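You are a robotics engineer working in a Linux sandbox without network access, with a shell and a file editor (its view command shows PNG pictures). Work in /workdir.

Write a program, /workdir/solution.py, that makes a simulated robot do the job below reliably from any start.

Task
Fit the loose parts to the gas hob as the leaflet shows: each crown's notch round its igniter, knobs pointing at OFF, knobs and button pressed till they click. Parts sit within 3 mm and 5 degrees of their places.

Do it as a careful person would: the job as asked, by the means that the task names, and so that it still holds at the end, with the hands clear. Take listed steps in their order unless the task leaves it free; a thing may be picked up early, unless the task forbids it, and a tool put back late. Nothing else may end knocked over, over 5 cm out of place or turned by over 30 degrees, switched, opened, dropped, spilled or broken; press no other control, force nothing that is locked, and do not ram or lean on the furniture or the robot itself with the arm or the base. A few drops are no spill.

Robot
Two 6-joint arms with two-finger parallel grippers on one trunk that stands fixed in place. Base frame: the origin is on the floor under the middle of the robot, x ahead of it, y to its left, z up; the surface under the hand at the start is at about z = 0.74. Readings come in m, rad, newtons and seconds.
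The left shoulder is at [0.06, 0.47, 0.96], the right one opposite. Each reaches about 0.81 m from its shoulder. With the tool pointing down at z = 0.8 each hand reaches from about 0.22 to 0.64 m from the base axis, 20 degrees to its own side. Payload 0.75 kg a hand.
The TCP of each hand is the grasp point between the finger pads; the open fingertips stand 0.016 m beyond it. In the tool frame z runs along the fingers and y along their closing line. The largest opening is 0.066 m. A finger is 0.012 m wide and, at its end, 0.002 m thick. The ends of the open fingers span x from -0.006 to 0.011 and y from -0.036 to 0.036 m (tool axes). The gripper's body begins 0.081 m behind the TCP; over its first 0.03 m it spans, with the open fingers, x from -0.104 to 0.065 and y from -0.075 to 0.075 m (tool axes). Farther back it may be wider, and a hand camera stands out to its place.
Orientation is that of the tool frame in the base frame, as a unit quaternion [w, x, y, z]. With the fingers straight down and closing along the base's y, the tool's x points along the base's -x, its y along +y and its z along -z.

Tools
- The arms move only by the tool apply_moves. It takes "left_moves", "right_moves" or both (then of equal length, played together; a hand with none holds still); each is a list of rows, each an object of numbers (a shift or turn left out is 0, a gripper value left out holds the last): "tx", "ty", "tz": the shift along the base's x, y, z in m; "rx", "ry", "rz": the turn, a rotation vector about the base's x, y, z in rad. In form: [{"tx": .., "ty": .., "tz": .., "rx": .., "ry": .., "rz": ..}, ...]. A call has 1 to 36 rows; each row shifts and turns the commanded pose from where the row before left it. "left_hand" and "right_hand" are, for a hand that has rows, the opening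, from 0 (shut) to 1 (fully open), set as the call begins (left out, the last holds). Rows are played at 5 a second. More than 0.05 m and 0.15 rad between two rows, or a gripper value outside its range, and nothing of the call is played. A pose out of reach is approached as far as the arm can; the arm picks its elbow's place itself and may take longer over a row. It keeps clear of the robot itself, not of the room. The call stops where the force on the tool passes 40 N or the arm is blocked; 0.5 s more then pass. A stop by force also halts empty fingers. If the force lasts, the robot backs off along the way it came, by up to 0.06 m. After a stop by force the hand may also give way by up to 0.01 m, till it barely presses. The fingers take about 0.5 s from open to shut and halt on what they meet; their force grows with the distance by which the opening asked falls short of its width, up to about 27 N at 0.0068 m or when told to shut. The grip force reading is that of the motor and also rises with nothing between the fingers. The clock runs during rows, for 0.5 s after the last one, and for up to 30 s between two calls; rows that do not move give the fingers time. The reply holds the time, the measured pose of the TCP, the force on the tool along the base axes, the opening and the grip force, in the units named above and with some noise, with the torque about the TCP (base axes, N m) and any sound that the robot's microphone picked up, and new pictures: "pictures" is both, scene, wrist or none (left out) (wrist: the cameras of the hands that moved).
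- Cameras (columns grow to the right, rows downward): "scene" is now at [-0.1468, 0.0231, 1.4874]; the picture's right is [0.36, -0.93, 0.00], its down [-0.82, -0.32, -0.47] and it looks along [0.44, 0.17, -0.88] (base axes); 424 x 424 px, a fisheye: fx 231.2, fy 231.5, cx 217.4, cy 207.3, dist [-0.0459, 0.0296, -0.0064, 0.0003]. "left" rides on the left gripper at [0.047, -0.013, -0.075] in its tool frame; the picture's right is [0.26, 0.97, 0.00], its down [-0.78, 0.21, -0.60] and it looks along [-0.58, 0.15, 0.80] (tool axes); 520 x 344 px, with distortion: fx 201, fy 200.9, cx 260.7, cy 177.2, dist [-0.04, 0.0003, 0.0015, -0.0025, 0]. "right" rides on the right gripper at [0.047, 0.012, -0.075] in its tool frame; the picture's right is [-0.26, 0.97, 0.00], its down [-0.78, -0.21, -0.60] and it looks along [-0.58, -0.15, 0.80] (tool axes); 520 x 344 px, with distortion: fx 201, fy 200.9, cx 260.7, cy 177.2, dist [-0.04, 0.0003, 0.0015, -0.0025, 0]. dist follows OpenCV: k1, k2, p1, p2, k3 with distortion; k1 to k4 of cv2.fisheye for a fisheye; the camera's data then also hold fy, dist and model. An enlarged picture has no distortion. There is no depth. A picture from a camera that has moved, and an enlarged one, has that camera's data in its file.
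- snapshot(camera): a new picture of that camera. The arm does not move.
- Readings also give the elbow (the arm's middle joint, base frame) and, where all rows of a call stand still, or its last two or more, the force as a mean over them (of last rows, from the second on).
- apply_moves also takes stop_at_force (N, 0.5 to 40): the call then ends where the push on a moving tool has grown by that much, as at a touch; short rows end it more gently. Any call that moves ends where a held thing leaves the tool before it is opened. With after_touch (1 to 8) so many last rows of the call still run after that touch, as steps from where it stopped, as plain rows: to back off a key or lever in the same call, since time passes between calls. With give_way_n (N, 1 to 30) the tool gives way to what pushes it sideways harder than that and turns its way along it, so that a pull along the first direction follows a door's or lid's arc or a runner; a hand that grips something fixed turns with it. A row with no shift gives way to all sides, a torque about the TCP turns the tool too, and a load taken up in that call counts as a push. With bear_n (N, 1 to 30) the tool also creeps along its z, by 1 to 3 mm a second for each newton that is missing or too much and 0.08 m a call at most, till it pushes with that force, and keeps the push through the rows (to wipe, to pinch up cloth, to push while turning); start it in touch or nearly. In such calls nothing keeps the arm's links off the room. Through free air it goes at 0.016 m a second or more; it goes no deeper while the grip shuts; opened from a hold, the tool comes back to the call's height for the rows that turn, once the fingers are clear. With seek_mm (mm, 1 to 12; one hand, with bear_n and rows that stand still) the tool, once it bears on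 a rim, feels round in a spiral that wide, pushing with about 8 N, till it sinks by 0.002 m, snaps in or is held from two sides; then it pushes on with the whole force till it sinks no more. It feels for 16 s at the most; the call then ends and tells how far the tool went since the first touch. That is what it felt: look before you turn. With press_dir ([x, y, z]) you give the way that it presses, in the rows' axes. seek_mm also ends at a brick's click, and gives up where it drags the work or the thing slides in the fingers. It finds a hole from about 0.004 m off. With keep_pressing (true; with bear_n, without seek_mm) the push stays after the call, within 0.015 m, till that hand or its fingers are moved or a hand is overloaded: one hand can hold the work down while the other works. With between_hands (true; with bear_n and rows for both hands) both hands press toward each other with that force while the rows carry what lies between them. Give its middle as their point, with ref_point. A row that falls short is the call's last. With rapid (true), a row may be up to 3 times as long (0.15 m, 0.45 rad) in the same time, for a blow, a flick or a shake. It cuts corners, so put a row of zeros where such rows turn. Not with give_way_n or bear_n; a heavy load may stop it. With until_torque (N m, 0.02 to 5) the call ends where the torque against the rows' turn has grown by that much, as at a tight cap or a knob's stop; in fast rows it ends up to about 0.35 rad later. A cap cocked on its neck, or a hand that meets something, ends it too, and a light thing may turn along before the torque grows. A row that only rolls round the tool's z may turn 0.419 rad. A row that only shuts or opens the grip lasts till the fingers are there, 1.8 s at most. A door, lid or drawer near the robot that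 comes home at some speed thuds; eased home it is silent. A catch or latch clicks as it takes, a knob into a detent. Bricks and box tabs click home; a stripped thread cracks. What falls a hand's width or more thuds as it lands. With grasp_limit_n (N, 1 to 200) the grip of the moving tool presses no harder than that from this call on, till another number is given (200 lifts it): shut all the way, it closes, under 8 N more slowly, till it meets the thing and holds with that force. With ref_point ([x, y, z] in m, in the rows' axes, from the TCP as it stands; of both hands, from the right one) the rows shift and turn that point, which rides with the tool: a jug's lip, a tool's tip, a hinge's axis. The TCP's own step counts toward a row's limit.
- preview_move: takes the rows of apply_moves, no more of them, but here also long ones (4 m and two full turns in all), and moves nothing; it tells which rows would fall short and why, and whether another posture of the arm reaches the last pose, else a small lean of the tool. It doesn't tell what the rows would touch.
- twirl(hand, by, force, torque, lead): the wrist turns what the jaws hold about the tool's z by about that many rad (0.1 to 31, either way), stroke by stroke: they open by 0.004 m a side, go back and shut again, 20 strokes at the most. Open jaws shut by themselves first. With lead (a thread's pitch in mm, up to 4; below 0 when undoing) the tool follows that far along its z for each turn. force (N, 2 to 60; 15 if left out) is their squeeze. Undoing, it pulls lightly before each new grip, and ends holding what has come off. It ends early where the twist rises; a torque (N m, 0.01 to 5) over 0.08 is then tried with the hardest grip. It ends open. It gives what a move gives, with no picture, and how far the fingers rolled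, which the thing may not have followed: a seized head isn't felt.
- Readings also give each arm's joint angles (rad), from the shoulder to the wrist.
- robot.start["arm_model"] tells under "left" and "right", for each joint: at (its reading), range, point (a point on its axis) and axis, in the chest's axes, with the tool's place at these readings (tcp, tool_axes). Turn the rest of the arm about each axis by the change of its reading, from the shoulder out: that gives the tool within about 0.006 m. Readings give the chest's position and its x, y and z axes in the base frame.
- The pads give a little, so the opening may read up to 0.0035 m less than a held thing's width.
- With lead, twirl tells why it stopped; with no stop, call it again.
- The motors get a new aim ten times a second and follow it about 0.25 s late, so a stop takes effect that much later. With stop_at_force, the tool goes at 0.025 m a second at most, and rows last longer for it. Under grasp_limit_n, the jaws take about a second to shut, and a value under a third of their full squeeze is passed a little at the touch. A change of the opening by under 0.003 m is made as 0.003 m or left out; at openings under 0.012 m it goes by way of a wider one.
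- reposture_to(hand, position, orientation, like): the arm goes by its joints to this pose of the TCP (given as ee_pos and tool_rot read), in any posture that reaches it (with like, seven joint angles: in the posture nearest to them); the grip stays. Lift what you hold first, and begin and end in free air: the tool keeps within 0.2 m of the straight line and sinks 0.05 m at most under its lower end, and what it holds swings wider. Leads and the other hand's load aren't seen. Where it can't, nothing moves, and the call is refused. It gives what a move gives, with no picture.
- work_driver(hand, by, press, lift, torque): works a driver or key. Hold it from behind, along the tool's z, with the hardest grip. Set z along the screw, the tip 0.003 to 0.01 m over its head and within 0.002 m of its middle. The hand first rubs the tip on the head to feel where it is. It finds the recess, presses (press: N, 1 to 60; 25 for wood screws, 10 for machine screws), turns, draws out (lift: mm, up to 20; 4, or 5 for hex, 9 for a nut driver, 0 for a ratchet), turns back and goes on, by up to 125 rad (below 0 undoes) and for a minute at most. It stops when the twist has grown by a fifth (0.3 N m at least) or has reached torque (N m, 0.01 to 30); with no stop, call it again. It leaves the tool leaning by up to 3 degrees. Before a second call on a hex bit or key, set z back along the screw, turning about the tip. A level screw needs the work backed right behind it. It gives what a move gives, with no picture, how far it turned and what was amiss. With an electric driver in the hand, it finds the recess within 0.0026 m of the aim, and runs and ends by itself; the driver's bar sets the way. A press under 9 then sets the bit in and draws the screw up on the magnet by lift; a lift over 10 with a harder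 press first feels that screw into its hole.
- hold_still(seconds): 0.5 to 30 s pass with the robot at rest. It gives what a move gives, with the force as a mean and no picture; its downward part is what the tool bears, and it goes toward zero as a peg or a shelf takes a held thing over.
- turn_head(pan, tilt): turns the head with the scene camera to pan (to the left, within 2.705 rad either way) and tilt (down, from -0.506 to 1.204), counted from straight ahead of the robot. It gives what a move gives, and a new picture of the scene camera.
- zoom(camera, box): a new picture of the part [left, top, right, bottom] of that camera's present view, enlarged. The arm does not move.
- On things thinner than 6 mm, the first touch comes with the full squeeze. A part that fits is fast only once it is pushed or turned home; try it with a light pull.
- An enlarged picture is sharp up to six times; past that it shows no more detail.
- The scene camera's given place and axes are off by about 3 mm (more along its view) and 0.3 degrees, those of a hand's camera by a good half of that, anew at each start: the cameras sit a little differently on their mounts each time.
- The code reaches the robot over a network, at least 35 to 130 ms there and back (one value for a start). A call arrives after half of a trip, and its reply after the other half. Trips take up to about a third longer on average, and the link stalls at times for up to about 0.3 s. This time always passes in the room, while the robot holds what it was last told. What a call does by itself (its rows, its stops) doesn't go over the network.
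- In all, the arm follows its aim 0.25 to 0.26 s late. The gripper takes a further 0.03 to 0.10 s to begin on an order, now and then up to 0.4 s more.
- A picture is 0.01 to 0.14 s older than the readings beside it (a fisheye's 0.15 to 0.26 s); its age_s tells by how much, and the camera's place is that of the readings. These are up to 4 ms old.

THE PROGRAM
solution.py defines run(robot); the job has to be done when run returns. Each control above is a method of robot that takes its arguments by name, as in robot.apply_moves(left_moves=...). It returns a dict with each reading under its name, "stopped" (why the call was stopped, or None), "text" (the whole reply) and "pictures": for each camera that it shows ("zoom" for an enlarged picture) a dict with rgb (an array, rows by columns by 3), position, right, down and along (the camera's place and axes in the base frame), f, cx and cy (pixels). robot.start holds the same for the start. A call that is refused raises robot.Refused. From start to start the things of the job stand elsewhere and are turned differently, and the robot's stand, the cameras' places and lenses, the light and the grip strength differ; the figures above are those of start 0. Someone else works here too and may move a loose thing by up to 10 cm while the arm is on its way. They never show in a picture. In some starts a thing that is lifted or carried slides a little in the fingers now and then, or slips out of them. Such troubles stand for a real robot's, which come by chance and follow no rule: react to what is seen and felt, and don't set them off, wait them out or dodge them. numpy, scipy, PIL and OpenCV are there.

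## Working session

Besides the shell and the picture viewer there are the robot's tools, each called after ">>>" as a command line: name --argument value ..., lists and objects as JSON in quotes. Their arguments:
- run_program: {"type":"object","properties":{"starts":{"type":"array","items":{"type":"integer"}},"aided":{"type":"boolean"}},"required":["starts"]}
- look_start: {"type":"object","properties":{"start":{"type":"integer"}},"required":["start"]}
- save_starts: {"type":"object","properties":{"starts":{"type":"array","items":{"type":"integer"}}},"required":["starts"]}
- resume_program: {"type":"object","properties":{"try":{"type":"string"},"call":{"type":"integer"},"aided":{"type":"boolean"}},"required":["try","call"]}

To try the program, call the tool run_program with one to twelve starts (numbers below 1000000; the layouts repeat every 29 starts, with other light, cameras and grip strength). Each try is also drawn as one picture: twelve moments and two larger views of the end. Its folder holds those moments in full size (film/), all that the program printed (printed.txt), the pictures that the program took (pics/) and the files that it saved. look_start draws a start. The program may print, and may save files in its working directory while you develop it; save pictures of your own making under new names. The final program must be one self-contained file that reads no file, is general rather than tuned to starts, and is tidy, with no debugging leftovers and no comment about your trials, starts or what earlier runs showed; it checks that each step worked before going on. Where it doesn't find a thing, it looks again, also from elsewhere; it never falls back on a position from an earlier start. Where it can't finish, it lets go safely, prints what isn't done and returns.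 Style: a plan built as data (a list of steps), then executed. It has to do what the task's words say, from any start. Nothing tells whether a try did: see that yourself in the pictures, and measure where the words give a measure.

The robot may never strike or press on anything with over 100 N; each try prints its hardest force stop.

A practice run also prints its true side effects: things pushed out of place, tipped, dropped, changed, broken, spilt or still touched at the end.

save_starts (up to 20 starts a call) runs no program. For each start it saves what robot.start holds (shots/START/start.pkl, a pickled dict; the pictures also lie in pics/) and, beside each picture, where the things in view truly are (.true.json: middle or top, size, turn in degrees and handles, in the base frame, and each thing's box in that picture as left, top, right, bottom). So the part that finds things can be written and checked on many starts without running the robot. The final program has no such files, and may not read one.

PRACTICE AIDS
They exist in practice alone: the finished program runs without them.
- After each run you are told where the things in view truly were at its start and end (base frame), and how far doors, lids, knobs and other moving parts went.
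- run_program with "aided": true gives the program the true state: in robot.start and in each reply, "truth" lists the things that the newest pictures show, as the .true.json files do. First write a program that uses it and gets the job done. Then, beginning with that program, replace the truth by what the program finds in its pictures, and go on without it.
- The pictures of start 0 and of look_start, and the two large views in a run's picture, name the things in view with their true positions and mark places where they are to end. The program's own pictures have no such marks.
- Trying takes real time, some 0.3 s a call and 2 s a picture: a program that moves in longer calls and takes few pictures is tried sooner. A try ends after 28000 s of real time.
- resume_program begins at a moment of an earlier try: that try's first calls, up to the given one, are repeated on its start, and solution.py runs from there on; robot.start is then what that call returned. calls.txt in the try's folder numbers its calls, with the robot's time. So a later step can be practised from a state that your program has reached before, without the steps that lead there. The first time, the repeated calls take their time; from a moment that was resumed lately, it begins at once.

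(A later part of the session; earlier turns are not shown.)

```bash
cd /workdir && cat src/a_head.py src/b_picture.py src/h_arm.py
```

```text
"""Fits the loose parts of a gas hob in the order of its leaflet.

Every part and the hob itself are known as edge models. The head camera finds
them roughly; the hand cameras fit the models closely, which also tells how
far each hand truly lies from its readings. The job is a list of steps (see
PLAN); each step is done, checked in a picture and repeated if need be.
"""
import itertools
import re
from dataclasses import dataclass, field
from functools import cached_property

import cv2
import numpy as np
from scipy import ndimage
from scipy.spatial.transform import Rotation

MM = 0.001
DEG = np.pi / 180
UP = np.array([0.0, 0.0, 1.0])


class Trouble(Exception):
    """Something didn't go as planned; the step is taken up again from what can be seen."""


# ------------------------------------------------------------------ poses

def turn(vector):
    return Rotation.from_rotvec(vector).as_matrix()


def turn_of(matrix):
    return Rotation.from_matrix(matrix).as_rotvec()


def about_x(angle):
    return turn([angle, 0, 0])


def about_y(angle):
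    return turn([0, angle, 0])


def about_z(angle):
    return turn([0, 0, angle])


def mm(*values):
    return np.array(values, float) * MM


def pose(position=(0, 0, 0), rotation=np.eye(3)):
    matrix = np.eye(4)
    matrix[:3, :3] = rotation
    matrix[:3, 3] = position
    return matrix


def inverse(a):
    return pose(-a[:3, :3].T @ a[:3, 3], a[:3, :3].T)


def carry(a, points):
    """The points, given in the frame a, in the frame that a is given in."""
    return np.asarray(points) @ a[:3, :3].T + a[:3, 3]


def shifted(a, shift):
    return pose(a[:3, 3] + shift, a[:3, :3])


def turned(a, angle):
    """The pose a, turned about its own z."""
    return a @ pose(rotation=about_z(angle))


def nudged(a, twist):
    """The pose a, shifted and turned about its own origin in the outer axes."""
    return pose(a[:3, 3] + twist[:3], turn(twist[3:]) @ a[:3, :3])


def gap(a, b):
    """The twist with which nudged() takes a to b."""
    return np.r_[b[:3, 3] - a[:3, 3], turn_of(b[:3, :3] @ a[:3, :3].T)]


def wrap(angle, period=2 * np.pi):
    return (angle + period / 2) % period - period / 2


def heading(a):
    return np.arctan2(a[1, 0] - a[0, 1], a[0, 0] + a[1, 1])


def upright(a, height):
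    return pose([*a[:2, 3], height], about_z(heading(a)))


def lean(a):
    return np.arccos(np.clip(a[2, 2], -1, 1))


def norm(vector):
    return np.linalg.norm(vector, axis=-1)


def unit(vector):
    return vector / (norm(vector)[..., None] + 1e-12)


def both_axes(rotation):
    """Takes twists from the axes of a frame to those that its rotation is given in."""
    return np.kron(np.eye(2), rotation)


def lever(arm):
    """Takes a twist about one point to the same motion about a point that far from it."""
    matrix = np.eye(6)
    matrix[:3, 3:] = np.cross(np.eye(3), arm).T
    return matrix


def spread(shift, tilt, yaw=None, rise=None):
    """A covariance of twists from the sizes of its parts."""
    sizes = [shift, shift, shift if rise is None else rise,
             tilt, tilt, tilt if yaw is None else yaw]
    return np.diag(np.square(sizes))


# --------------------------------------------------------------- pictures

class Picture:
    """A picture with its lens and the place of its camera as reported."""

    def __init__(self, data):
        self.rgb = np.asarray(data["rgb"])
        self.size = np.array(self.rgb.shape[1::-1])
        self.focal = np.array([data["f"], data.get("fy", data["f"])])
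        self.centre = np.array([data["cx"], data["cy"]])
        self.lens = data.get("model")
        self.dist = np.asarray(data.get("dist", ()), float)
        u, _, v = np.linalg.svd(np.c_[data["right"], data["down"], data["along"]])
        self.camera = pose(data["position"], u @ v)
        self.hidden = np.zeros(self.rgb.shape[:2], bool)
        self._blurred = {}

    def pixels(self, points):
        """Where points, given in the camera's frame, show; those far to the side stay just out of the picture."""
        widest = 20 if self.lens == "fisheye" else 2.4
        flat = points[..., :2] / np.maximum(points[..., 2:], norm(points[..., :2])[..., None] / widest + 1e-6)
        r2 = np.sum(flat ** 2, axis=-1, keepdims=True)
        if self.lens == "fisheye":
            radius = np.sqrt(r2) + 1e-12
            angle = np.arctan(radius)
            flat = flat * angle / radius * np.polyval([*self.dist[::-1], 1], angle ** 2)
        elif self.lens:
            k1, k2, p1, p2, k3 = self.dist
            flat = (flat * np.polyval([k3, k2, k1, 1], r2) + r2 * [p2, p1]
                    + 2 * flat * (flat @ [p2, p1])[..., None])
        return self.centre + self.focal * flat

    def shows(self, pixels, margin=2):
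        inside = np.all((pixels >= margin) & (pixels <= self.size - 1 - margin), axis=-1)
        column, row = np.moveaxis(np.clip(np.rint(pixels), 0, self.size - 1).astype(int), -1, 0)
        return inside & ~self.hidden[row, column]

    def locate(self, points):
        """Where points of the room show."""
        return self.pixels(carry(inverse(self.camera), points))

    def expect(self, place, doubt):
        """A place of the room and the doubt about it, in the camera's frame."""
        axes = both_axes(self.camera[:3, :3].T)
        return inverse(self.camera) @ place, axes @ doubt @ axes.T

    def frame(self, points, margin):
        """The box of the picture that holds these points of the room, or None."""
        pixels = self.locate(points)
        low = np.maximum(pixels.min(axis=0) - margin, 0)
        high = np.minimum(pixels.max(axis=0) + margin, self.size)
        return [int(v) for v in (*low, *high)] if np.all(high - low > 20) else None

    def cover(self, blocks, place):
        """Marks as hidden the convex blocks that stand at this place in the camera's frame."""
        mask = np.zeros(self.hidden.shape, np.uint8)
        for block in blocks:
            pixels = np.clip(self.pixels(carry(place, block)), -5000, 5000)
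            cv2.fillConvexPoly(mask, cv2.convexHull(np.int32(np.rint(pixels))), 1)
        width = 2 * int(1.5 + self.focal[0] / 200) + 1
        self.hidden = self.hidden | (cv2.dilate(mask, np.ones((width, width), np.uint8)) > 0)

    def blurred(self, sigma):
        """Log brightness and two colour differences, smoothed."""
        if sigma not in self._blurred:
            light = np.log(cv2.GaussianBlur(self.rgb.astype(np.float32), (0, 0), sigma) + 25)
            mix = np.float32([[0.3, 0.5, 0.2], [0.7, 0, -0.7], [0.4, -0.8, 0.4]])
            self._blurred[sigma] = light @ mix.T
        return self._blurred[sigma]

    def sample(self, pixels, sigma=0.8):
        """blurred() at a two-dimensional array of pixels."""
        where = np.float32(pixels)
        return cv2.remap(self.blurred(sigma), where[..., 0], where[..., 1],
                         cv2.INTER_LINEAR, borderMode=cv2.BORDER_REPLICATE)


# ------------------------------------------------------------------- arms

ROW_KEYS = ("tx", "ty", "tz", "rx", "ry", "rz")
# What the readings may miss: each joint's zero, the arm's place, and a rest that changes with posture.
LASTING_ERRORS = np.r_[np.array([1.2, 0.5, 0.7, 3.5, 3.0, 3.5]) * DEG, mm(10, 10, 10)]
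PASSING_ERRORS = np.r_[mm(0.7, 0.7, 0.7), np.full(3, 0.3 * DEG)]
READING_GRAIN = 0.4 * MM
STIFFNESS = np.array([43.0, 265.0, 227.0, 10.0, 37.0, 10.0])      # of the joints, in N m per rad


class Link:
    """The robot, with its newest readings and the sounds that have not been attended to."""

    def __init__(self, robot):
        self.robot = robot
        self.readings = robot.start
        self.sounds = []

    def call(self, name, **arguments):
        try:
            reply = getattr(self.robot, name)(**arguments)
        except self.robot.Refused as refusal:
            raise Trouble(f"{name} was refused: {refusal}") from refusal
        if "left_ee_pos" in reply:
            self.readings = reply
        self.sounds += re.findall("snap|pop", str(reply.get("heard")))
        return reply

    def picture(self, camera, box=None):
        if box is None:
            return Picture(self.call("snapshot", camera=camera)["pictures"][camera])
        return Picture(self.call("zoom", camera=camera, box=box)["pictures"]["zoom"])


class Arm:
    """An arm that is moved by true poses; its camera teaches it the errors of its readings."""

    def __init__(self, link, name):
        self.link, self.name = link, name
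        start = link.robot.start
        self.kinematics = Kinematics(start["arm_model"][name], np.array(start["chest position"]))
        self.errors = np.zeros(15)
        self.covariance = np.diag(np.square(np.r_[LASTING_ERRORS, PASSING_ERRORS]))
        self.slack = np.zeros(6)
        self.seen_from = self.reading
        self.lens = Picture(start["pictures"][name])
        self.told_mount = inverse(self.reading) @ self.lens.camera
        self.mount, self.mount_matched = self.told_mount, 0.5
        self.fit_mount(self.lens)

    @property
    def reading(self):
        w, x, y, z = self.link.readings[f"{self.name}_tool_rot"]
        return pose(self.link.readings[f"{self.name}_ee_pos"], Rotation.from_quat([x, y, z, w]).as_matrix())

    @property
    def joints(self):
        return self.kinematics.solve(self.reading)[0]

    @property
    def opening(self):
        return self.link.readings[f"{self.name}_grip_width"]

    @property
    def force(self):
        return np.array(self.link.readings[f"{self.name}_ft_force"])

    @property
    def tool(self):
        return self._true(self.reading, self.errors)[0]

    def _true(self, reading, errors):
        """The true pose that goes with a reading, and how it depends on the errors."""
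        tool, jacobian = self.kinematics.forward(self.kinematics.solve(reading)[0] + errors[:6])
        return nudged(shifted(tool, errors[6:9]), errors[9:]), np.c_[jacobian, np.eye(6)[:, :3], np.eye(6)]

    def joints_for(self, tools):
        """The joint readings at these true poses, and the reach that is left there."""
        tools = np.array(tools)
        tools[..., :3, 3] -= self.errors[6:9] + self.errors[9:12]
        tools[..., :3, :3] = turn(-self.errors[12:]) @ tools[..., :3, :3]
        joints, reach = self.kinematics.solve(tools)
        return joints - self.errors[:6], reach

    # Seeing

    def fit_mount(self, picture):
        """Finds where the camera sits on the hand by how the fingers show in its picture."""
        fit = fit_shape([picture], finger_shape(self.opening), inverse(self.told_mount),
                        spread(2.5 * MM, 0.25 * DEG), keep=12)
        if fit.matched > self.mount_matched:
            self.mount, self.mount_matched = inverse(fit.place), fit.matched

    def look(self, points=None):
        """A picture, enlarged on the points if there are any, whose camera stands where it is believed to be."""
        self.lens.camera = self.tool @ self.mount
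        picture = self.link.picture(self.name, None if points is None else self.lens.frame(points, 6))
        picture.reading = picture.camera @ inverse(self.told_mount)
        moved = gap(self.seen_from, picture.reading)
        kept = np.r_[np.ones(9), np.full(6, np.exp(-0.02 - norm(moved[:3]) / 0.2 - norm(moved[3:])))]
        self.errors *= kept
        self.covariance *= np.outer(kept, kept)
        self.covariance[9:, 9:] += np.diag((1 - kept[9:] ** 2) * PASSING_ERRORS ** 2)
        self.covariance[9:12, 9:12] += np.eye(3) * READING_GRAIN ** 2 * (norm(moved[:3]) > 0.2 * MM)
        self.seen_from = picture.reading
        picture.camera = self._true(picture.reading, self.errors)[0] @ self.mount
        picture.cover(finger_blocks(self.opening), inverse(self.mount))
        return picture

    def _view(self, reading, errors, place):
        """A place of the room in the camera's frame, and how that depends on the errors."""
        tool, jacobian = self._true(reading, errors)
        camera = tool @ self.mount
        axes = both_axes(camera[:3, :3].T)
        return inverse(camera) @ place, -axes @ lever(place[:3, 3] - tool[:3, 3]) @ jacobian, axes

    def expect(self, picture, place, doubt):
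        """Where a thing should stand in the camera's frame, and the covariance of that."""
        expected, jacobian, axes = self._view(picture.reading, self.errors, place)
        return expected, jacobian @ self.covariance @ jacobian.T + axes @ doubt @ axes.T

    def learn(self, pictures, place, doubt, fit):
        """Corrects the errors by a fit that began from expect(); gives the thing's place in the room."""
        reading, errors = pictures[0].reading, self.errors
        for _ in range(3):
            expected, jacobian, axes = self._view(reading, errors, place)
            total = jacobian @ self.covariance @ jacobian.T + axes @ doubt @ axes.T
            gain = self.covariance @ jacobian.T @ np.linalg.inv(total)
            errors = self.errors + gain @ (gap(expected, fit.place) + jacobian @ (errors - self.errors))
        self.errors = errors
        self.covariance = self.covariance - gain @ (total - fit.covariance) @ gain.T
        camera = self._true(reading, errors)[0] @ self.mount
        for picture in pictures:
            picture.camera = camera
        return camera @ fit.place

    # Moving

    def _play(self, path, rest=0, opening=None, **options):
        """Plays a path of poses as read, which begins at the present one."""
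        rows = []
        for start, end in zip(path, path[1:]):
            twist = gap(start, end)
            count = int(max(norm(twist[:3]) / 0.04, norm(twist[3:]) / 0.14)) + 1
            rows += [dict(zip(ROW_KEYS, map(float, twist / count)))] * count
        rows += [{"tx": 0.0}] * rest
        if opening is not None:
            options[f"{self.name}_hand"] = float(np.clip(opening / WIDEST, 0, 1))
        for first in range(0, len(rows), 36):
            reply = self.link.call("apply_moves", **{f"{self.name}_moves": rows[first:first + 36]}, **options)
            if reply["stopped"]:
                self.slack = np.zeros(6)
                if "left the tool" in reply["stopped"]:
                    raise Trouble("the part slipped out of the fingers")
                break
        return reply

    def _band(self):
        """How far each joint's command can change before friction lets the joint follow."""
        wrist = carry(self.reading, [0, 0, -self.kinematics.hand]) - self.kinematics.shoulder
        return np.array([0.003, 0.026 * norm(wrist[:2]), 0.004, 0.001, 0.001, 0.001])

    def follow(self, tools, pressing=False, **options):
        """Moves through these true poses, taking up the slack of the joints' friction.

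        A pressing move adds to the push that the last one has left; any other begins by easing it.
        """
        before, band = self.joints, self._band()
        goals = self.joints_for(tools)[0]
        slack, last, aims = self.slack if pressing else np.clip(self.slack, -band, band), before, [before + self.slack]
        for k, goal in enumerate(goals):
            way = np.sign(goal - last)
            slack = np.where(np.abs(goal - last) > 0.0015, way * np.maximum(way * slack, band), slack)
            aims += [last + slack] * (k == 0) + [goal + slack]
            last = goal
        reply = self._play([self.kinematics.forward(aim)[0] for aim in aims], **options)
        moved = self.joints - before
        self.slack = slack + last - self.joints
        if not pressing:
            self.slack = np.where((np.abs(moved) > 0.0025) & (len(goals) == 1),
                                  np.sign(moved) * band, np.clip(self.slack, -band, band))
        if reply["stopped"]:
            self.slack = np.zeros(6)
        return reply

    def line(self, tool, step=0.03, **options):
        """Moves straight to a true pose."""
        start = self.tool
        twist = gap(start, tool)
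        count = int(max(norm(twist[:3]) / step, norm(twist[3:]) / 0.12)) + 1
        return self.follow([nudged(start, twist * (k + 1) / count) for k in range(count)], **options)

    def settle(self, tool, aside=0.7 * MM, upright=1.5 * MM, tries=6):
        """Repeats a move till the hand is there; tells whether it is."""
        for attempt in range(tries + 1):
            miss = gap(self.tool, tool)
            if norm(miss[:2]) < aside and abs(miss[2]) < upright and norm(miss[3:]) < 10 * aside:
                return True
            if attempt < tries:
                self.line(tool)
        return False

    def steer(self, point, target, **options):
        """Brings a point of the tool to a near target: up or down by the arm, aside by the wrist, which sticks less."""
        tool = self.tool
        wrist = carry(tool, [0, 0, -self.kinematics.hand])
        swing = turn(np.cross(UP, target - carry(tool, point)) / (carry(tool, point) - wrist)[2])
        tool = pose(wrist - swing @ wrist, swing) @ tool
        return self.line(shifted(tool, target - carry(tool, point)), step=6 * MM, **options)

    def trim(self, point, target, aside, tries=4):
        """Steers a point of the tool till it is right above or below the target."""
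        for _ in range(tries):
            present = carry(self.tool, point)
            if norm((target - present)[:2]) < aside:
                return
            self.steer(point, np.r_[target[:2], present[2]])

    def lower(self, point, target):
        """Takes a point of the tool down to a target by short steps, till it sticks; gives the height that is left."""
        left, stalls = carry(self.tool, point)[2] - target[2], 0
        for _ in range(12):
            before = left
            self.steer(point, target + max(before - 3.5 * MM, -1.5 * MM) * UP, pressing=True)
            left = carry(self.tool, point)[2] - target[2]
            stalls = stalls + 1 + (self.force[2] > 7) if before - left < 0.8 * MM else 0
            if left < 1.2 * MM or stalls >= 2:
                break
        return left

    def _lead(self, point, force):
        """How far the joints' commands lie beyond them while a point of the tool presses down with this force."""
        tool, jacobian = self.kinematics.forward(self.joints)
        wound = -force * (lever(tool[:3, :3] @ point) @ jacobian)[2] / STIFFNESS
        return wound + np.sign(wound) * np.minimum(self._band(), 3 * np.abs(wound))

    def feel_for_hole(self, point):
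        self._play([self.reading], rest=3, bear_n=3, seek_mm=3, press_dir=[0, 0, -1])
        self.slack = self._lead(point, 3)

    def push(self, point, force):
        """Presses a point of the tool straight down with about this force; the next move eases it again."""
        before, wound = self.joints, self._lead(point, force)
        aims = np.linspace(before + self.slack, before + wound, 6)
        reply = self._play([self.kinematics.forward(aim)[0] for aim in aims], rest=2)
        self.slack = np.zeros(6) if reply["stopped"] else before + wound - self.joints
        return reply

    def arc(self, start, end):
        """True poses from start to end, with the wrist swinging round the shoulder."""
        ends = []
        for tool in (start, end):
            wrist = carry(tool, [0, 0, -self.kinematics.hand]) - self.kinematics.shoulder
            waist, yaw = np.arctan2(wrist[1], wrist[0]), heading(tool[:3, :3] @ DOWN)
            swing = turn_of(about_z(-yaw) @ tool[:3, :3] @ DOWN)
            ends.append(np.r_[norm(wrist[:2]), waist, tool[2, 3], wrap(yaw - waist), swing])
        change = ends[1] - ends[0]
        travel = norm(change[:3] * [1, max(ends[0][0], ends[1][0]), 1]) + 0.2 * norm(change[4:])
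        count = int(max(travel / 0.032, (abs(change[1] + change[3]) + norm(change[4:])) / 0.12)) + 1
        tools = []
        for share in np.linspace(0, 1, count + 1)[1:]:
            radius, waist, height, yaw, *swing = ends[0] + share * change
            rotation = about_z(waist + yaw) @ turn(swing) @ DOWN
            position = (self.kinematics.shoulder + about_z(waist)[:, 0] * radius
                        + rotation[:, 2] * self.kinematics.hand)
            tools.append(pose([*position[:2], height], rotation))
        return np.array(tools)

    def grip(self, opening):
        return self._play([self.reading], rest=3, opening=opening)
```

```bash
cd /workdir && cat src/i_room.py src/k_move.py src/l_find.py
```

```text
# --------------------------------------------------------------- the room

STAND_FRONT, STAND_TOP = 0.185, 0.83      # the plate that the arms stand on
LEAFLET_HALF, LEAFLET_RUN, LEAFLET_HEIGHT = mm(210, 150, 265)
MAP_CORNER, MAP_CELLS, CELL = np.array([-0.1, -1.0]), (600, 1200), 2 * MM
# Grades of clearance: sideways and upward.
SIDE_ROOM, HEAD_ROOM = mm(2, 5, 10, 20), mm(1, 3, 7, 14)
STRAY_HEIGHT = 28 * MM                    # the widest clearance also passes over small parts that have been moved


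def find_leaflet(picture, hob):
    """The middle of the foot of the card that leans behind the hob, and how well the picture matches it."""
    corners = np.array([[x, side * LEAFLET_HALF, z] for x, side, z in
                        [(0, 1, 0), (LEAFLET_RUN, 1, LEAFLET_HEIGHT), (LEAFLET_RUN, -1, LEAFLET_HEIGHT), (0, -1, 0)]])
    shape = Shape()
    for start, end in zip(corners, np.roll(corners, -1, axis=0)):
        shape.line(start, end, unit((start + end) / 2 - corners.mean(axis=0)), step=8 * MM)
    behind = hob @ pose([HOB_HALF[0] + 0.07, 0, -HOB_HEIGHT])
    doubt = np.diag(np.square(np.r_[mm(30, 80, 1), 0.2 * DEG, 0.2 * DEG, 5 * DEG]))
    fit = fit_shape([picture], shape, *picture.expect(behind, doubt), keep=16)
    return upright(picture.camera @ fit.place, TABLE), fit.matched


@dataclass
class Room:
    hob: np.ndarray
    leaflet: np.ndarray
    parts: list = field(default_factory=list)

    def floor(self, point):
        """The height of the table or of the hob's plate under a point."""
        inside = np.all(np.abs(carry(inverse(self.hob), point)[..., :2]) < HOB_HALF, axis=-1)
        return TABLE + HOB_HEIGHT * inside

    def stands(self, place):
        """Whether a part at this place stands flat on the table or on the bare plate."""
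        off_seats = norm(carry(inverse(self.hob), place[:3, 3])[:2] - np.array(hob_posts())[:, :2]).min() > 12 * MM
        return off_seats and lean(place) < 4 * DEG and abs(place[2, 3] - self.floor(place[:3, 3])) < 4.5 * MM

    def is_taken(self, part):
        """Whether a known part lies where this one seems to be; it may lie on a part of another sort."""
        rivals = [other for other in self.parts if type(other.kind) is type(part.kind)
                  or (self.stands(other.place) and self.stands(part.place))]
        return any(norm(part.place[:2, 3] - other.place[:2, 3]) < 0.7 * (part.kind.radius + other.kind.radius)
                   for other in rivals)


class Terrain:
    """The heights of everything that a hand has to keep clear of."""

    def __init__(self, room, without=None):
        heights = np.full(MAP_CELLS, TABLE, np.float32)
        corners = np.c_[HOB_HALF * [[1, 1], [-1, 1], [-1, -1], [1, -1]], np.zeros(4)]
        cv2.fillConvexPoly(heights, np.int32(self.cells(carry(room.hob, corners))[:, ::-1]), room.hob[2, 3])
        posts = [(room.hob, post) for post in hob_posts()]
        posts += [(p.place, post) for p in room.parts if p is not without for post in p.kind.posts]
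        tops = [(carry(place, [x, y, height]) + radius * np.sin(lean(place)) * UP, radius)
                for place, (x, y, radius, height) in posts]
        for top, radius in sorted(tops, key=lambda item: item[0][2]):
            cv2.circle(heights, tuple(int(c) for c in self.cells(top)[::-1]), round(radius / CELL), top[2], -1)
        x, y = (MAP_CORNER[k] + CELL * np.arange(MAP_CELLS[k]) for k in (0, 1))
        plane = carry(inverse(room.leaflet), np.stack(np.broadcast_arrays(x[:, None], y, TABLE), axis=-1))
        ramp = np.clip((plane[..., 0] + 6 * MM) / LEAFLET_RUN, 0, 1.05) * LEAFLET_HEIGHT
        heights = np.maximum(heights, np.float32(TABLE + ramp * (np.abs(plane[..., 1]) < LEAFLET_HALF + 6 * MM)))
        heights[x < STAND_FRONT] = STAND_TOP
        sizes = 2 * np.rint(SIDE_ROOM / CELL).astype(int) + 1
        self.heights = np.array([cv2.dilate(heights, cv2.getStructuringElement(cv2.MORPH_ELLIPSE, (n, n))) + up
                                 for n, up in zip(sizes, HEAD_ROOM)])
        self.heights[-1] = np.maximum(self.heights[-1], TABLE + STRAY_HEIGHT)

    @staticmethod
    def cells(points):
        return np.clip(np.rint((points[..., :2] - MAP_CORNER) / CELL).astype(int), 0, np.array(MAP_CELLS) - 1)

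    def depths(self, places, points, grades):
        """How deep points, carried by each of the places, lie in the clearance of these grades."""
        points = points @ np.swapaxes(places[..., :3, :3], -1, -2) + places[..., None, :3, 3]
        cells = self.cells(points)
        return self.heights[grades, cells[..., 0], cells[..., 1]] - points[..., 2]


# --------------------------------------------------------- choosing grasps

RELAY_COST, HIGHEST_COST = 1.5, 30
SAG_MARGIN = np.array([0, 0.1, 0, 0, 0, 0])   # the arm's weight takes the shoulder right up to its limit
SIGHT = unit(np.array([-0.3, 0.0, 1.0]))      # a line of sight past the fingers, in the tool's axes


@dataclass
class Leg:
    """One pick and place: the arm, its grasp in the part's frame, and where the part goes."""
    arm: Arm
    part: Part
    grasp: np.ndarray
    goal: np.ndarray
    final: bool
    cost: float


def posture_costs(arm, tools):
    """How awkward these tool poses are for an arm; infinite where it can't take them."""
    joints, reach = arm.joints_for(tools.reshape(-1, 4, 4))
    limits = arm.kinematics.limits
    spare = (np.minimum(joints - limits[:, 0], limits[:, 1] - joints) + SAG_MARGIN).min(axis=1)
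    spare = np.minimum(spare, joints[:, 4] - 0.15)
    cost = 4 * np.exp(-np.maximum(reach, 0) / 0.02) + np.exp(-np.maximum(spare, 0) / 0.2)
    cost += 0.1 * joints[:, 3] ** 2 + 0.02 * joints[:, 5] ** 2
    return np.where((reach > 0.004) & (spare > 0.12), cost, np.inf).reshape(tools.shape[:-2])


def hand_costs(arm, tools, terrain, opening):
    """The cost of working at these tool poses: the posture, the slant and the want of room."""
    raised = tools.copy()
    raised[..., 2, 3] += 0.035
    cost = np.maximum(posture_costs(arm, tools), posture_costs(arm, raised) - 0.5) + 2 * (1 - tools[..., 2, 2] ** 2)
    within = np.isfinite(cost)
    points, grades = hand_points(opening)
    tight = terrain.depths(tools[within], points, grades).max(axis=-1)
    crowded = np.clip(terrain.depths(tools[within], points, grades + 1) / 0.01, 0, 1).sum(axis=-1)
    cost[within] += np.where(tight > 0, 6 + tight / MM, 0) + 0.06 * crowded
    return cost


def grasp_costs(arm, kind, place, terrain, opening):
    """The cost of each of a kind's grasps on a part at this place."""
    off_centre = norm((kind.grasps @ np.r_[PAD, 1])[..., :2])
    return hand_costs(arm, place @ kind.grasps, terrain, opening) + (off_centre / 0.05) ** 6


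def free_spots(room, kind, terrain, near):
    """Free places on the table or on the plate, those first that lie nearest to all of the points."""
    x, y = np.meshgrid(np.arange(kind.radius - 0.2, 0.14, 0.02), np.arange(-0.58, 0.59, 0.02))
    spots = carry(room.hob, np.c_[x.ravel(), y.ravel(), np.zeros(x.size)])
    spots[:, 2] = room.floor(spots)
    footprint = np.vstack([drum(radius, 0, 0) for radius in np.linspace(0, kind.radius / MM + 4, 5)])
    places = np.array([pose(spot) for spot in spots])
    free = terrain.depths(places, footprint, 2).max(axis=-1) < HEAD_ROOM[2] + 2 * MM
    free &= np.all(room.floor(spots[:, None] + 1.3 * footprint) == spots[:, 2:], axis=1)
    return places[free][np.argsort(norm(spots[free][:, None] - near).max(axis=1))]


def choose_leg(arms, room, part, seat, misses=(), direct=True):
    """The first leg of the cheapest way to the seat, straight there or by way of a free spot.

    Misses are the arms and tool poses with which the part wasn't got.
    """
    kind, terrain = part.kind, Terrain(room, without=part)
    turns, any_turn = kind.turns(), kind.period < 2 * np.pi
    picks, seats, legs = {}, {}, []
    for arm in arms:
        picks[arm] = grasp_costs(arm, kind, part.place, terrain, kind.approach)
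        for tool in [tool for other, tool in misses if other is arm and norm(gap(tool, part.place)[:3]) < 0.08]:
            picks[arm] += np.exp(2 * (np.sum((part.place @ kind.grasps * tool)[..., :3, :3], axis=(2, 3)) - 3))
        cost = 2 * grasp_costs(arm, kind, seat, terrain, kind.release)
        seats[arm] = np.broadcast_to(cost.min(axis=0), cost.shape) if any_turn else cost
        total = picks[arm] + seats[arm] + (0 if direct else np.inf)
        k, tilt = np.unravel_index(np.argmin(total), total.shape)
        goal = turned(seat, turns[np.argmin(cost[:, tilt])] - turns[k] if any_turn else 0.0)
        legs.append(Leg(arm, part, kind.grasps[k, tilt], goal, True, total[k, tilt]))
    if min(leg.cost for leg in legs) > RELAY_COST + 0.5:
        sums = (np.arange(len(turns))[:, None] + np.arange(len(turns))) % len(turns)
        shared = free_spots(room, kind, terrain, [arm.kinematics.shoulder for arm in arms])[:40]
        for place in [*shared, *free_spots(room, kind, terrain, [part.place[:3, 3], seat[:3, 3]])[:40:4]]:
            there = {arm: grasp_costs(arm, kind, place, terrain, kind.approach)[sums] for arm in arms}
            onward = np.min([(there[arm] + seats[arm]).min(axis=(1, 2)) for arm in arms], axis=0)
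            for arm in arms:
                total = there[arm] + picks[arm] + onward[:, None, None] + RELAY_COST
                i, k, tilt = np.unravel_index(np.argmin(total), total.shape)
                legs.append(Leg(arm, part, kind.grasps[k, tilt], turned(place, turns[i]), False, total[i, k, tilt]))
    return min(legs, key=lambda leg: leg.cost)


def choose_grasp(arms, room, part, places, opening):
    """The arm and the grasp that do best at all of these places of a part."""
    terrain = Terrain(room, without=part)
    costs = np.array([sum(grasp_costs(arm, part.kind, place, terrain, opening) for place in places) for arm in arms])
    which, k, tilt = np.unravel_index(np.argmin(costs), costs.shape)
    return Leg(arms[which], part, part.kind.grasps[k, tilt], places[-1], True, costs.min())


def viewpoints(arm, terrain, point, distance, slant):
    """Costs and tool poses from which the camera sees a point from this far, each from a new side.

    The best one looks down on it, and by the slant ahead.
    """
    rotations = np.array([tool_rotation(yaw, tilt) for yaw in np.arange(24) * 15 * DEG for tilt in TILTS])
    sights = rotations @ SIGHT
    eyes = point - distance * sights
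    tools = np.array([pose(eye - rotation @ arm.mount[:3, 3], rotation) for eye, rotation in zip(eyes, rotations)])
    cost = posture_costs(arm, tools) + 0.1 * np.abs(arm.joints_for(tools)[0][:, 5])
    cost += 1.5 * np.arccos(np.clip(sights @ about_y(-slant) @ -UP, -1, 1))
    cost[terrain.depths(tools, hand_points(WIDEST)[0], 3).max(axis=-1) > -0.01] = np.inf
    views = []
    while len(views) < 3 and np.isfinite(cost.min()):
        best = np.argmin(cost)
        views.append((cost[best], tools[best]))
        cost[norm(rotations[:, :, 0] - rotations[best, :, 0]) < 0.9] = np.inf
    return views


# ---------------------------------------------------------- getting about

@dataclass
class Hold:
    arm: Arm
    part: Part
    grip: np.ndarray          # the part's place in the tool's frame


class Mover:
    """Moves one arm at a time over the table, while the other one waits high up."""

    def __init__(self, robot):
        self.link = Link(robot)
        self.arms = [Arm(self.link, name) for name in ("left", "right")]
        self.out = list(self.arms)
        self.room = None
        self.held = None

    def cross(self, arm, goal, opening=None):
        """Moves to a pose, as low over everything on the way as is safe; after a stop, higher."""
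        points, part = hand_points(max(arm.opening, opening or 0))[0], None
        if self.held:
            part = self.held.part
            points = np.vstack([points, carry(self.held.grip, np.vstack(part.kind.blocks))])
        for extra in mm(6, 25, 45):
            tools = np.array([arm.tool, *arm.arc(arm.tool, goal)])
            if self.room:
                lift = Terrain(self.room, without=part).depths(tools, points, 3).max(axis=-1)
                needed = ndimage.maximum_filter1d(tools[:, 2, 3] + np.minimum(lift + extra, 0.1), 3)
                ridge = np.minimum(np.maximum.accumulate(needed), np.maximum.accumulate(needed[::-1])[::-1])
                tools[:, 2, 3] = np.maximum(tools[:, 2, 3], ridge)
            stopped = arm.follow([*tools, goal], opening=opening)["stopped"]
            if not stopped:
                return
        raise Trouble(f"the {arm.name} arm was {stopped}")

    def park(self, but=None):
        for arm in [arm for arm in self.out if arm is not but]:
            self.cross(arm, pose([0.27, arm.kinematics.shoulder[1], 1.08], DOWN))
            self.out.remove(arm)

    def travel(self, arm, goal, opening=None):
        self.park(but=arm)
        self.out = [arm]
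        self.cross(arm, goal, opening)

    def views(self, point, distance, count, slant=0.0):
        """Brings a hand's camera to one good place after another for seeing a point, and yields its arm."""
        terrain = Terrain(self.room)
        views = [(cost + 0.3 * (arm not in self.out), arm, tool)
                 for arm in self.arms for cost, tool in viewpoints(arm, terrain, point, distance, slant)]
        for _, arm, tool in sorted(views, key=lambda view: view[0])[:count]:
            self.travel(arm, tool, WIDEST)
            yield arm


# --------------------------------------------------------- finding things

# Doubts about a place: of the hob, as a rule and at worst; of a part that stands flat, that is seen from afar, that may lean.
EXACT = np.zeros((6, 6))
JOLTED = spread(2 * MM, 0.2 * DEG, 0.6 * DEG)
FLAT = spread(4 * MM, 0.7 * DEG, 10 * DEG, 0.8 * MM)
AFAR = spread(4 * MM, 0.7 * DEG, 3 * DEG, 3 * MM)
LOOSE = spread(4 * MM, 8 * DEG, 5 * DEG)
HEAD_DIRECTIONS = [(0.35, 0.85), (0.6, 0.75), (0.0, 0.75), (0.35, 1.05)]
# Patches that cover the table and the hob, in the hob's frame.
TABLE_PATCHES = list(itertools.product((-0.12, 0.04, 0.19), (-0.33, -0.48, -0.63, 0.38, 0.58)))
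HOB_PATCHES = list(itertools.product((-0.1, 0.1), (-0.12, 0.12)))
PATCH = 0.14


def square(centre, half):
    return centre + half * np.array([[0, 0, 0], [1, 1, 0], [1, -1, 0], [-1, 1, 0], [-1, -1, 0]])


class Finder(Mover):
    """Keeps track of the room with the cameras."""

    def __init__(self, robot):
        super().__init__(robot)
        self.head = None          # a picture of the head's present view
        self.head_error = None    # the correction of its camera's place
        self.lost_at = None       # where a part was last, till it has been looked for

    def find_hob(self):
        for least, (pan, tilt) in itertools.product((0.55, 0.0), HEAD_DIRECTIONS):
            self.head = Picture(self.link.call("turn_head", pan=pan, tilt=tilt)["pictures"]["scene"])
            found = search(self.head, HOB_SHAPE, 2 * MM, np.array([0.45, 0.2, TABLE + HOB_HEIGHT]), 0.35,
                           np.arange(-20, 21, 4) * DEG, 4 * MM)
            for _, place in found[:2]:
                close = self.link.picture("scene", self.head.frame(carry(place, HOB_SHAPE.rows[:, :3]), 5))
                fit = fit_shape([close], HOB_SHAPE, *close.expect(place, spread(6 * MM, DEG)))
                if fit.matched > 0.4:
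                    hob = upright(close.camera @ fit.place, TABLE + HOB_HEIGHT)
                    self.head_error = hob @ inverse(close.camera @ fit.place)
                    self.head.camera = self.head_error @ self.head.camera
                    leaflet, matched = find_leaflet(self.head, hob)
                    if matched >= least:
                        self.room = Room(hob, leaflet)
                        return
                    break
        raise Trouble("the hob is not to be seen")

    def locate_hand(self, arm, pictures, keep=3):
        """Corrects an arm's readings by the hob, as these pictures show it; tells whether they do."""
        for picture, part in itertools.product(pictures, self.room.parts):
            picture.cover(part.kind.blocks, inverse(picture.camera) @ part.place)
        fit = fit_shape(pictures, HOB_SHAPE, *arm.expect(pictures[0], self.room.hob, JOLTED), keep=keep)
        fit = refine(pictures, HOB_SHAPE, fit.place, *arm.expect(pictures[0], self.room.hob, EXACT), (2, 1.5))
        if fit.matched < 0.45 or fit.count < 12:
            return False
        arm.learn(pictures, self.room.hob, EXACT, fit)
        return True

    def calibrate(self, arm):
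        """Learns the errors of an arm's readings from three views of the hob, the first of them from high up."""
        toward = self.room.hob[:2, 3] - arm.kinematics.shoulder[:2]
        yaw, radius = np.arctan2(toward[1], toward[0]), np.clip(norm(toward) - 0.15, 0.25, 0.52)
        good = 0
        for height, swing, tilt, farther in ((1.02, 0, 0, 0), (0.93, 0.6, 0, 0), (0.93, -0.3, 0.4, 0.08),
                                             (1.0, 0.3, 0.3, 0.04), (0.97, -0.5, 0, 0), (0.95, 0, 0.2, 0.04)):
            below = arm.kinematics.shoulder + about_z(yaw)[:, 0] * (radius + farther)
            self.travel(arm, pose([*below[:2], height if good else 1.02], tool_rotation(yaw + swing, tilt)))
            if arm.mount_matched < 0.8:
                arm.fit_mount(self.link.picture(arm.name))
            good += self.locate_hand(arm, [arm.look()], keep=8)
            if good == 3:
                return
        if not good:
            raise Trouble(f"the {arm.name} camera doesn't find the hob")

    # One part

    def place_by_hob(self, arm, part, close, fit):
        """Takes a part's place from its fit in a close picture and, near the hob, from the hob round it."""
        part.place = close.camera @ fit.place
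        if np.all(np.abs(carry(inverse(self.room.hob), part.place[:3, 3])[:2]) < HOB_HALF + 0.04):
            self.locate_hand(arm, [arm.look(), close])
            part.place = close.camera @ fit.place

    def close_look(self, arm, part):
        """An enlarged picture of a part, in which what stands higher is masked."""
        close = arm.look(part.surroundings)
        for other in self.room.parts:
            if other.top[2] > part.top[2] + 5 * MM:
                close.cover(other.kind.blocks, inverse(close.camera) @ other.place)
        return close

    def measure_capped(self, arm, crown, cap):
        close = self.close_look(arm, cap)
        over, _ = fit_part(close, cap.kind, *arm.expect(close, cap.place, LOOSE), 8)
        seat = inverse(close.camera) @ self.room.hob @ crown.step.seat
        fit = fit_under_cap(close, crown.kind, seat, cap.kind, over.place)
        if over.matched < TRACKED or fit.matched < TRACKED:
            return False
        self.place_by_hob(arm, crown, close, fit)
        return True

    def measure(self, arm, part, keep=3):
        """Fits a part in a close picture; tells whether it lies about where it was."""
        for cap in part.step.covers(self.room) if part.step in CROWN_STEPS else []:
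            return self.measure_capped(arm, part, cap)
        kind, close = part.kind, self.close_look(arm, part)
        if self.room.stands(part.place):
            place = upright(part.place, self.room.floor(part.place[:3, 3]))
            expected, covariance = arm.expect(close, place, FLAT)
            fit, marked = fit_part(close, kind, expected, covariance, keep, part.turn_known)
            if kind.is_there(close, fit):
                place = turned(place, heading(inverse(expected) @ fit.place))
                part.place = upright(arm.learn([close], place, FLAT, fit), place[2, 3])
                part.turn_known |= marked
                return True
        places = [part.place]
        if part.step and part.step.is_near(self.room, part):
            seat = self.room.hob @ part.step.seat
            places.append(turned(seat, heading(inverse(seat) @ part.place)))
        fits = [fit_part(close, kind, *arm.expect(close, place, LOOSE), 2 * keep + 2, part.turn_known) for place in places]
        fit, marked = max(fits, key=lambda found: found[0].count)
        if not kind.is_there(close, fit):
            return False
        self.place_by_hob(arm, part, close, fit)
        part.turn_known |= marked
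        return True

    def sights(self, part, slant=0.0):
        """Measures a part from one side after another, and yields whenever it has been seen."""
        for arm in self.views(part.top, 0.135 + part.kind.radius, 3, slant):
            if self.measure(arm, part):
                yield part

    def examine(self, part):
        """Looks at a part till its turn shows; tells whether it is there at all."""
        seen = False
        for _ in self.sights(part):
            seen = True
            if part.turn_known:
                break
        return seen

    def lose(self, part):
        """Forgets a part that isn't where it was, so that it will be looked for."""
        self.room.parts.remove(part)
        self.lost_at = np.r_[part.place[:2, 3], self.room.floor(part.place[:3, 3])]
        raise Trouble(f"the {part.kind.name} isn't where it was")

    # Missing parts

    def missing(self):
        return [kind for kind in KINDS
                if sum(part.kind is kind for part in self.room.parts) < sum(step.kind is kind for step in STEPS)]

    def patch(self, x, y):
        centre = carry(self.room.hob, [x, y, 0])
        return np.r_[centre[:2], self.room.floor(centre)]

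    def scan(self, picture, centre, leaning=False):
        """What looks like missing parts in a patch: those that stand flat, or those that lean or lie on something."""
        sightings = []
        floors = np.unique(self.room.floor(square(centre, PATCH)))
        for kind, floor, rise in itertools.product(self.missing(), floors, mm(4, 18) if leaning else [0]):
            found = spot(picture, kind, np.r_[centre[:2], floor + rise], PATCH, LOOSE if leaning else AFAR, 4 * leaning)
            sightings += [(matched, part) for matched, part in found
                          if leaning or self.room.floor(part.place[:3, 3]) == floor]
        return sightings

    def scan_by_head(self, patches):
        self.park()
        sightings = []
        for centre in itertools.starmap(self.patch, patches):
            box = self.head.frame(square(centre, PATCH), 0)
            if box:
                close = self.link.picture("scene", box)
                close.camera = self.head_error @ close.camera
                sightings += self.scan(close, centre)
        return sightings

    def searches(self):
        """Sightings of missing parts, view by view: where one was lost, from the head, and all over the table."""
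        if self.lost_at is not None:
            for arm in self.views(self.lost_at, 0.25, 3):
                picture = arm.look()
                yield self.scan(picture, self.lost_at)
                yield self.scan(picture, self.lost_at, leaning=True)
            yield self.scan_by_head(TABLE_PATCHES + HOB_PATCHES)
        for slant, (x, y) in itertools.product((0.0, 0.4), TABLE_PATCHES + HOB_PATCHES):
            centre = self.patch(x, y)
            for arm in self.views(centre, 0.25, 1, slant):
                yield self.scan(arm.look(square(centre, 0.9 * PATCH)), centre, leaning=slant > 0)

    def adopt(self, sightings, trusted=False):
        """Adds the best sightings to the room, as far as parts are missing and a close look bears them out."""
        for _, part in sorted(sightings, key=lambda sighting: -sighting[0]):
            if part.kind in self.missing() and not self.room.is_taken(part):
                self.room.parts.append(part)
                if not trusted and not self.examine(part):
                    self.room.parts.remove(part)

    def find(self, count):
        """Searches till this many parts are known, or nowhere is left to look."""
        for sightings in self.searches() if len(self.room.parts) < count else []:
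            self.adopt(sightings)
            if len(self.room.parts) >= count:
                break
        self.lost_at = None

    def survey(self):
        self.park()
        self.find_hob()
        self.adopt(self.scan_by_head(TABLE_PATCHES), trusted=True)
        for arm in self.arms[::-1]:
            self.calibrate(arm)
        self.find(len(STEPS))
```

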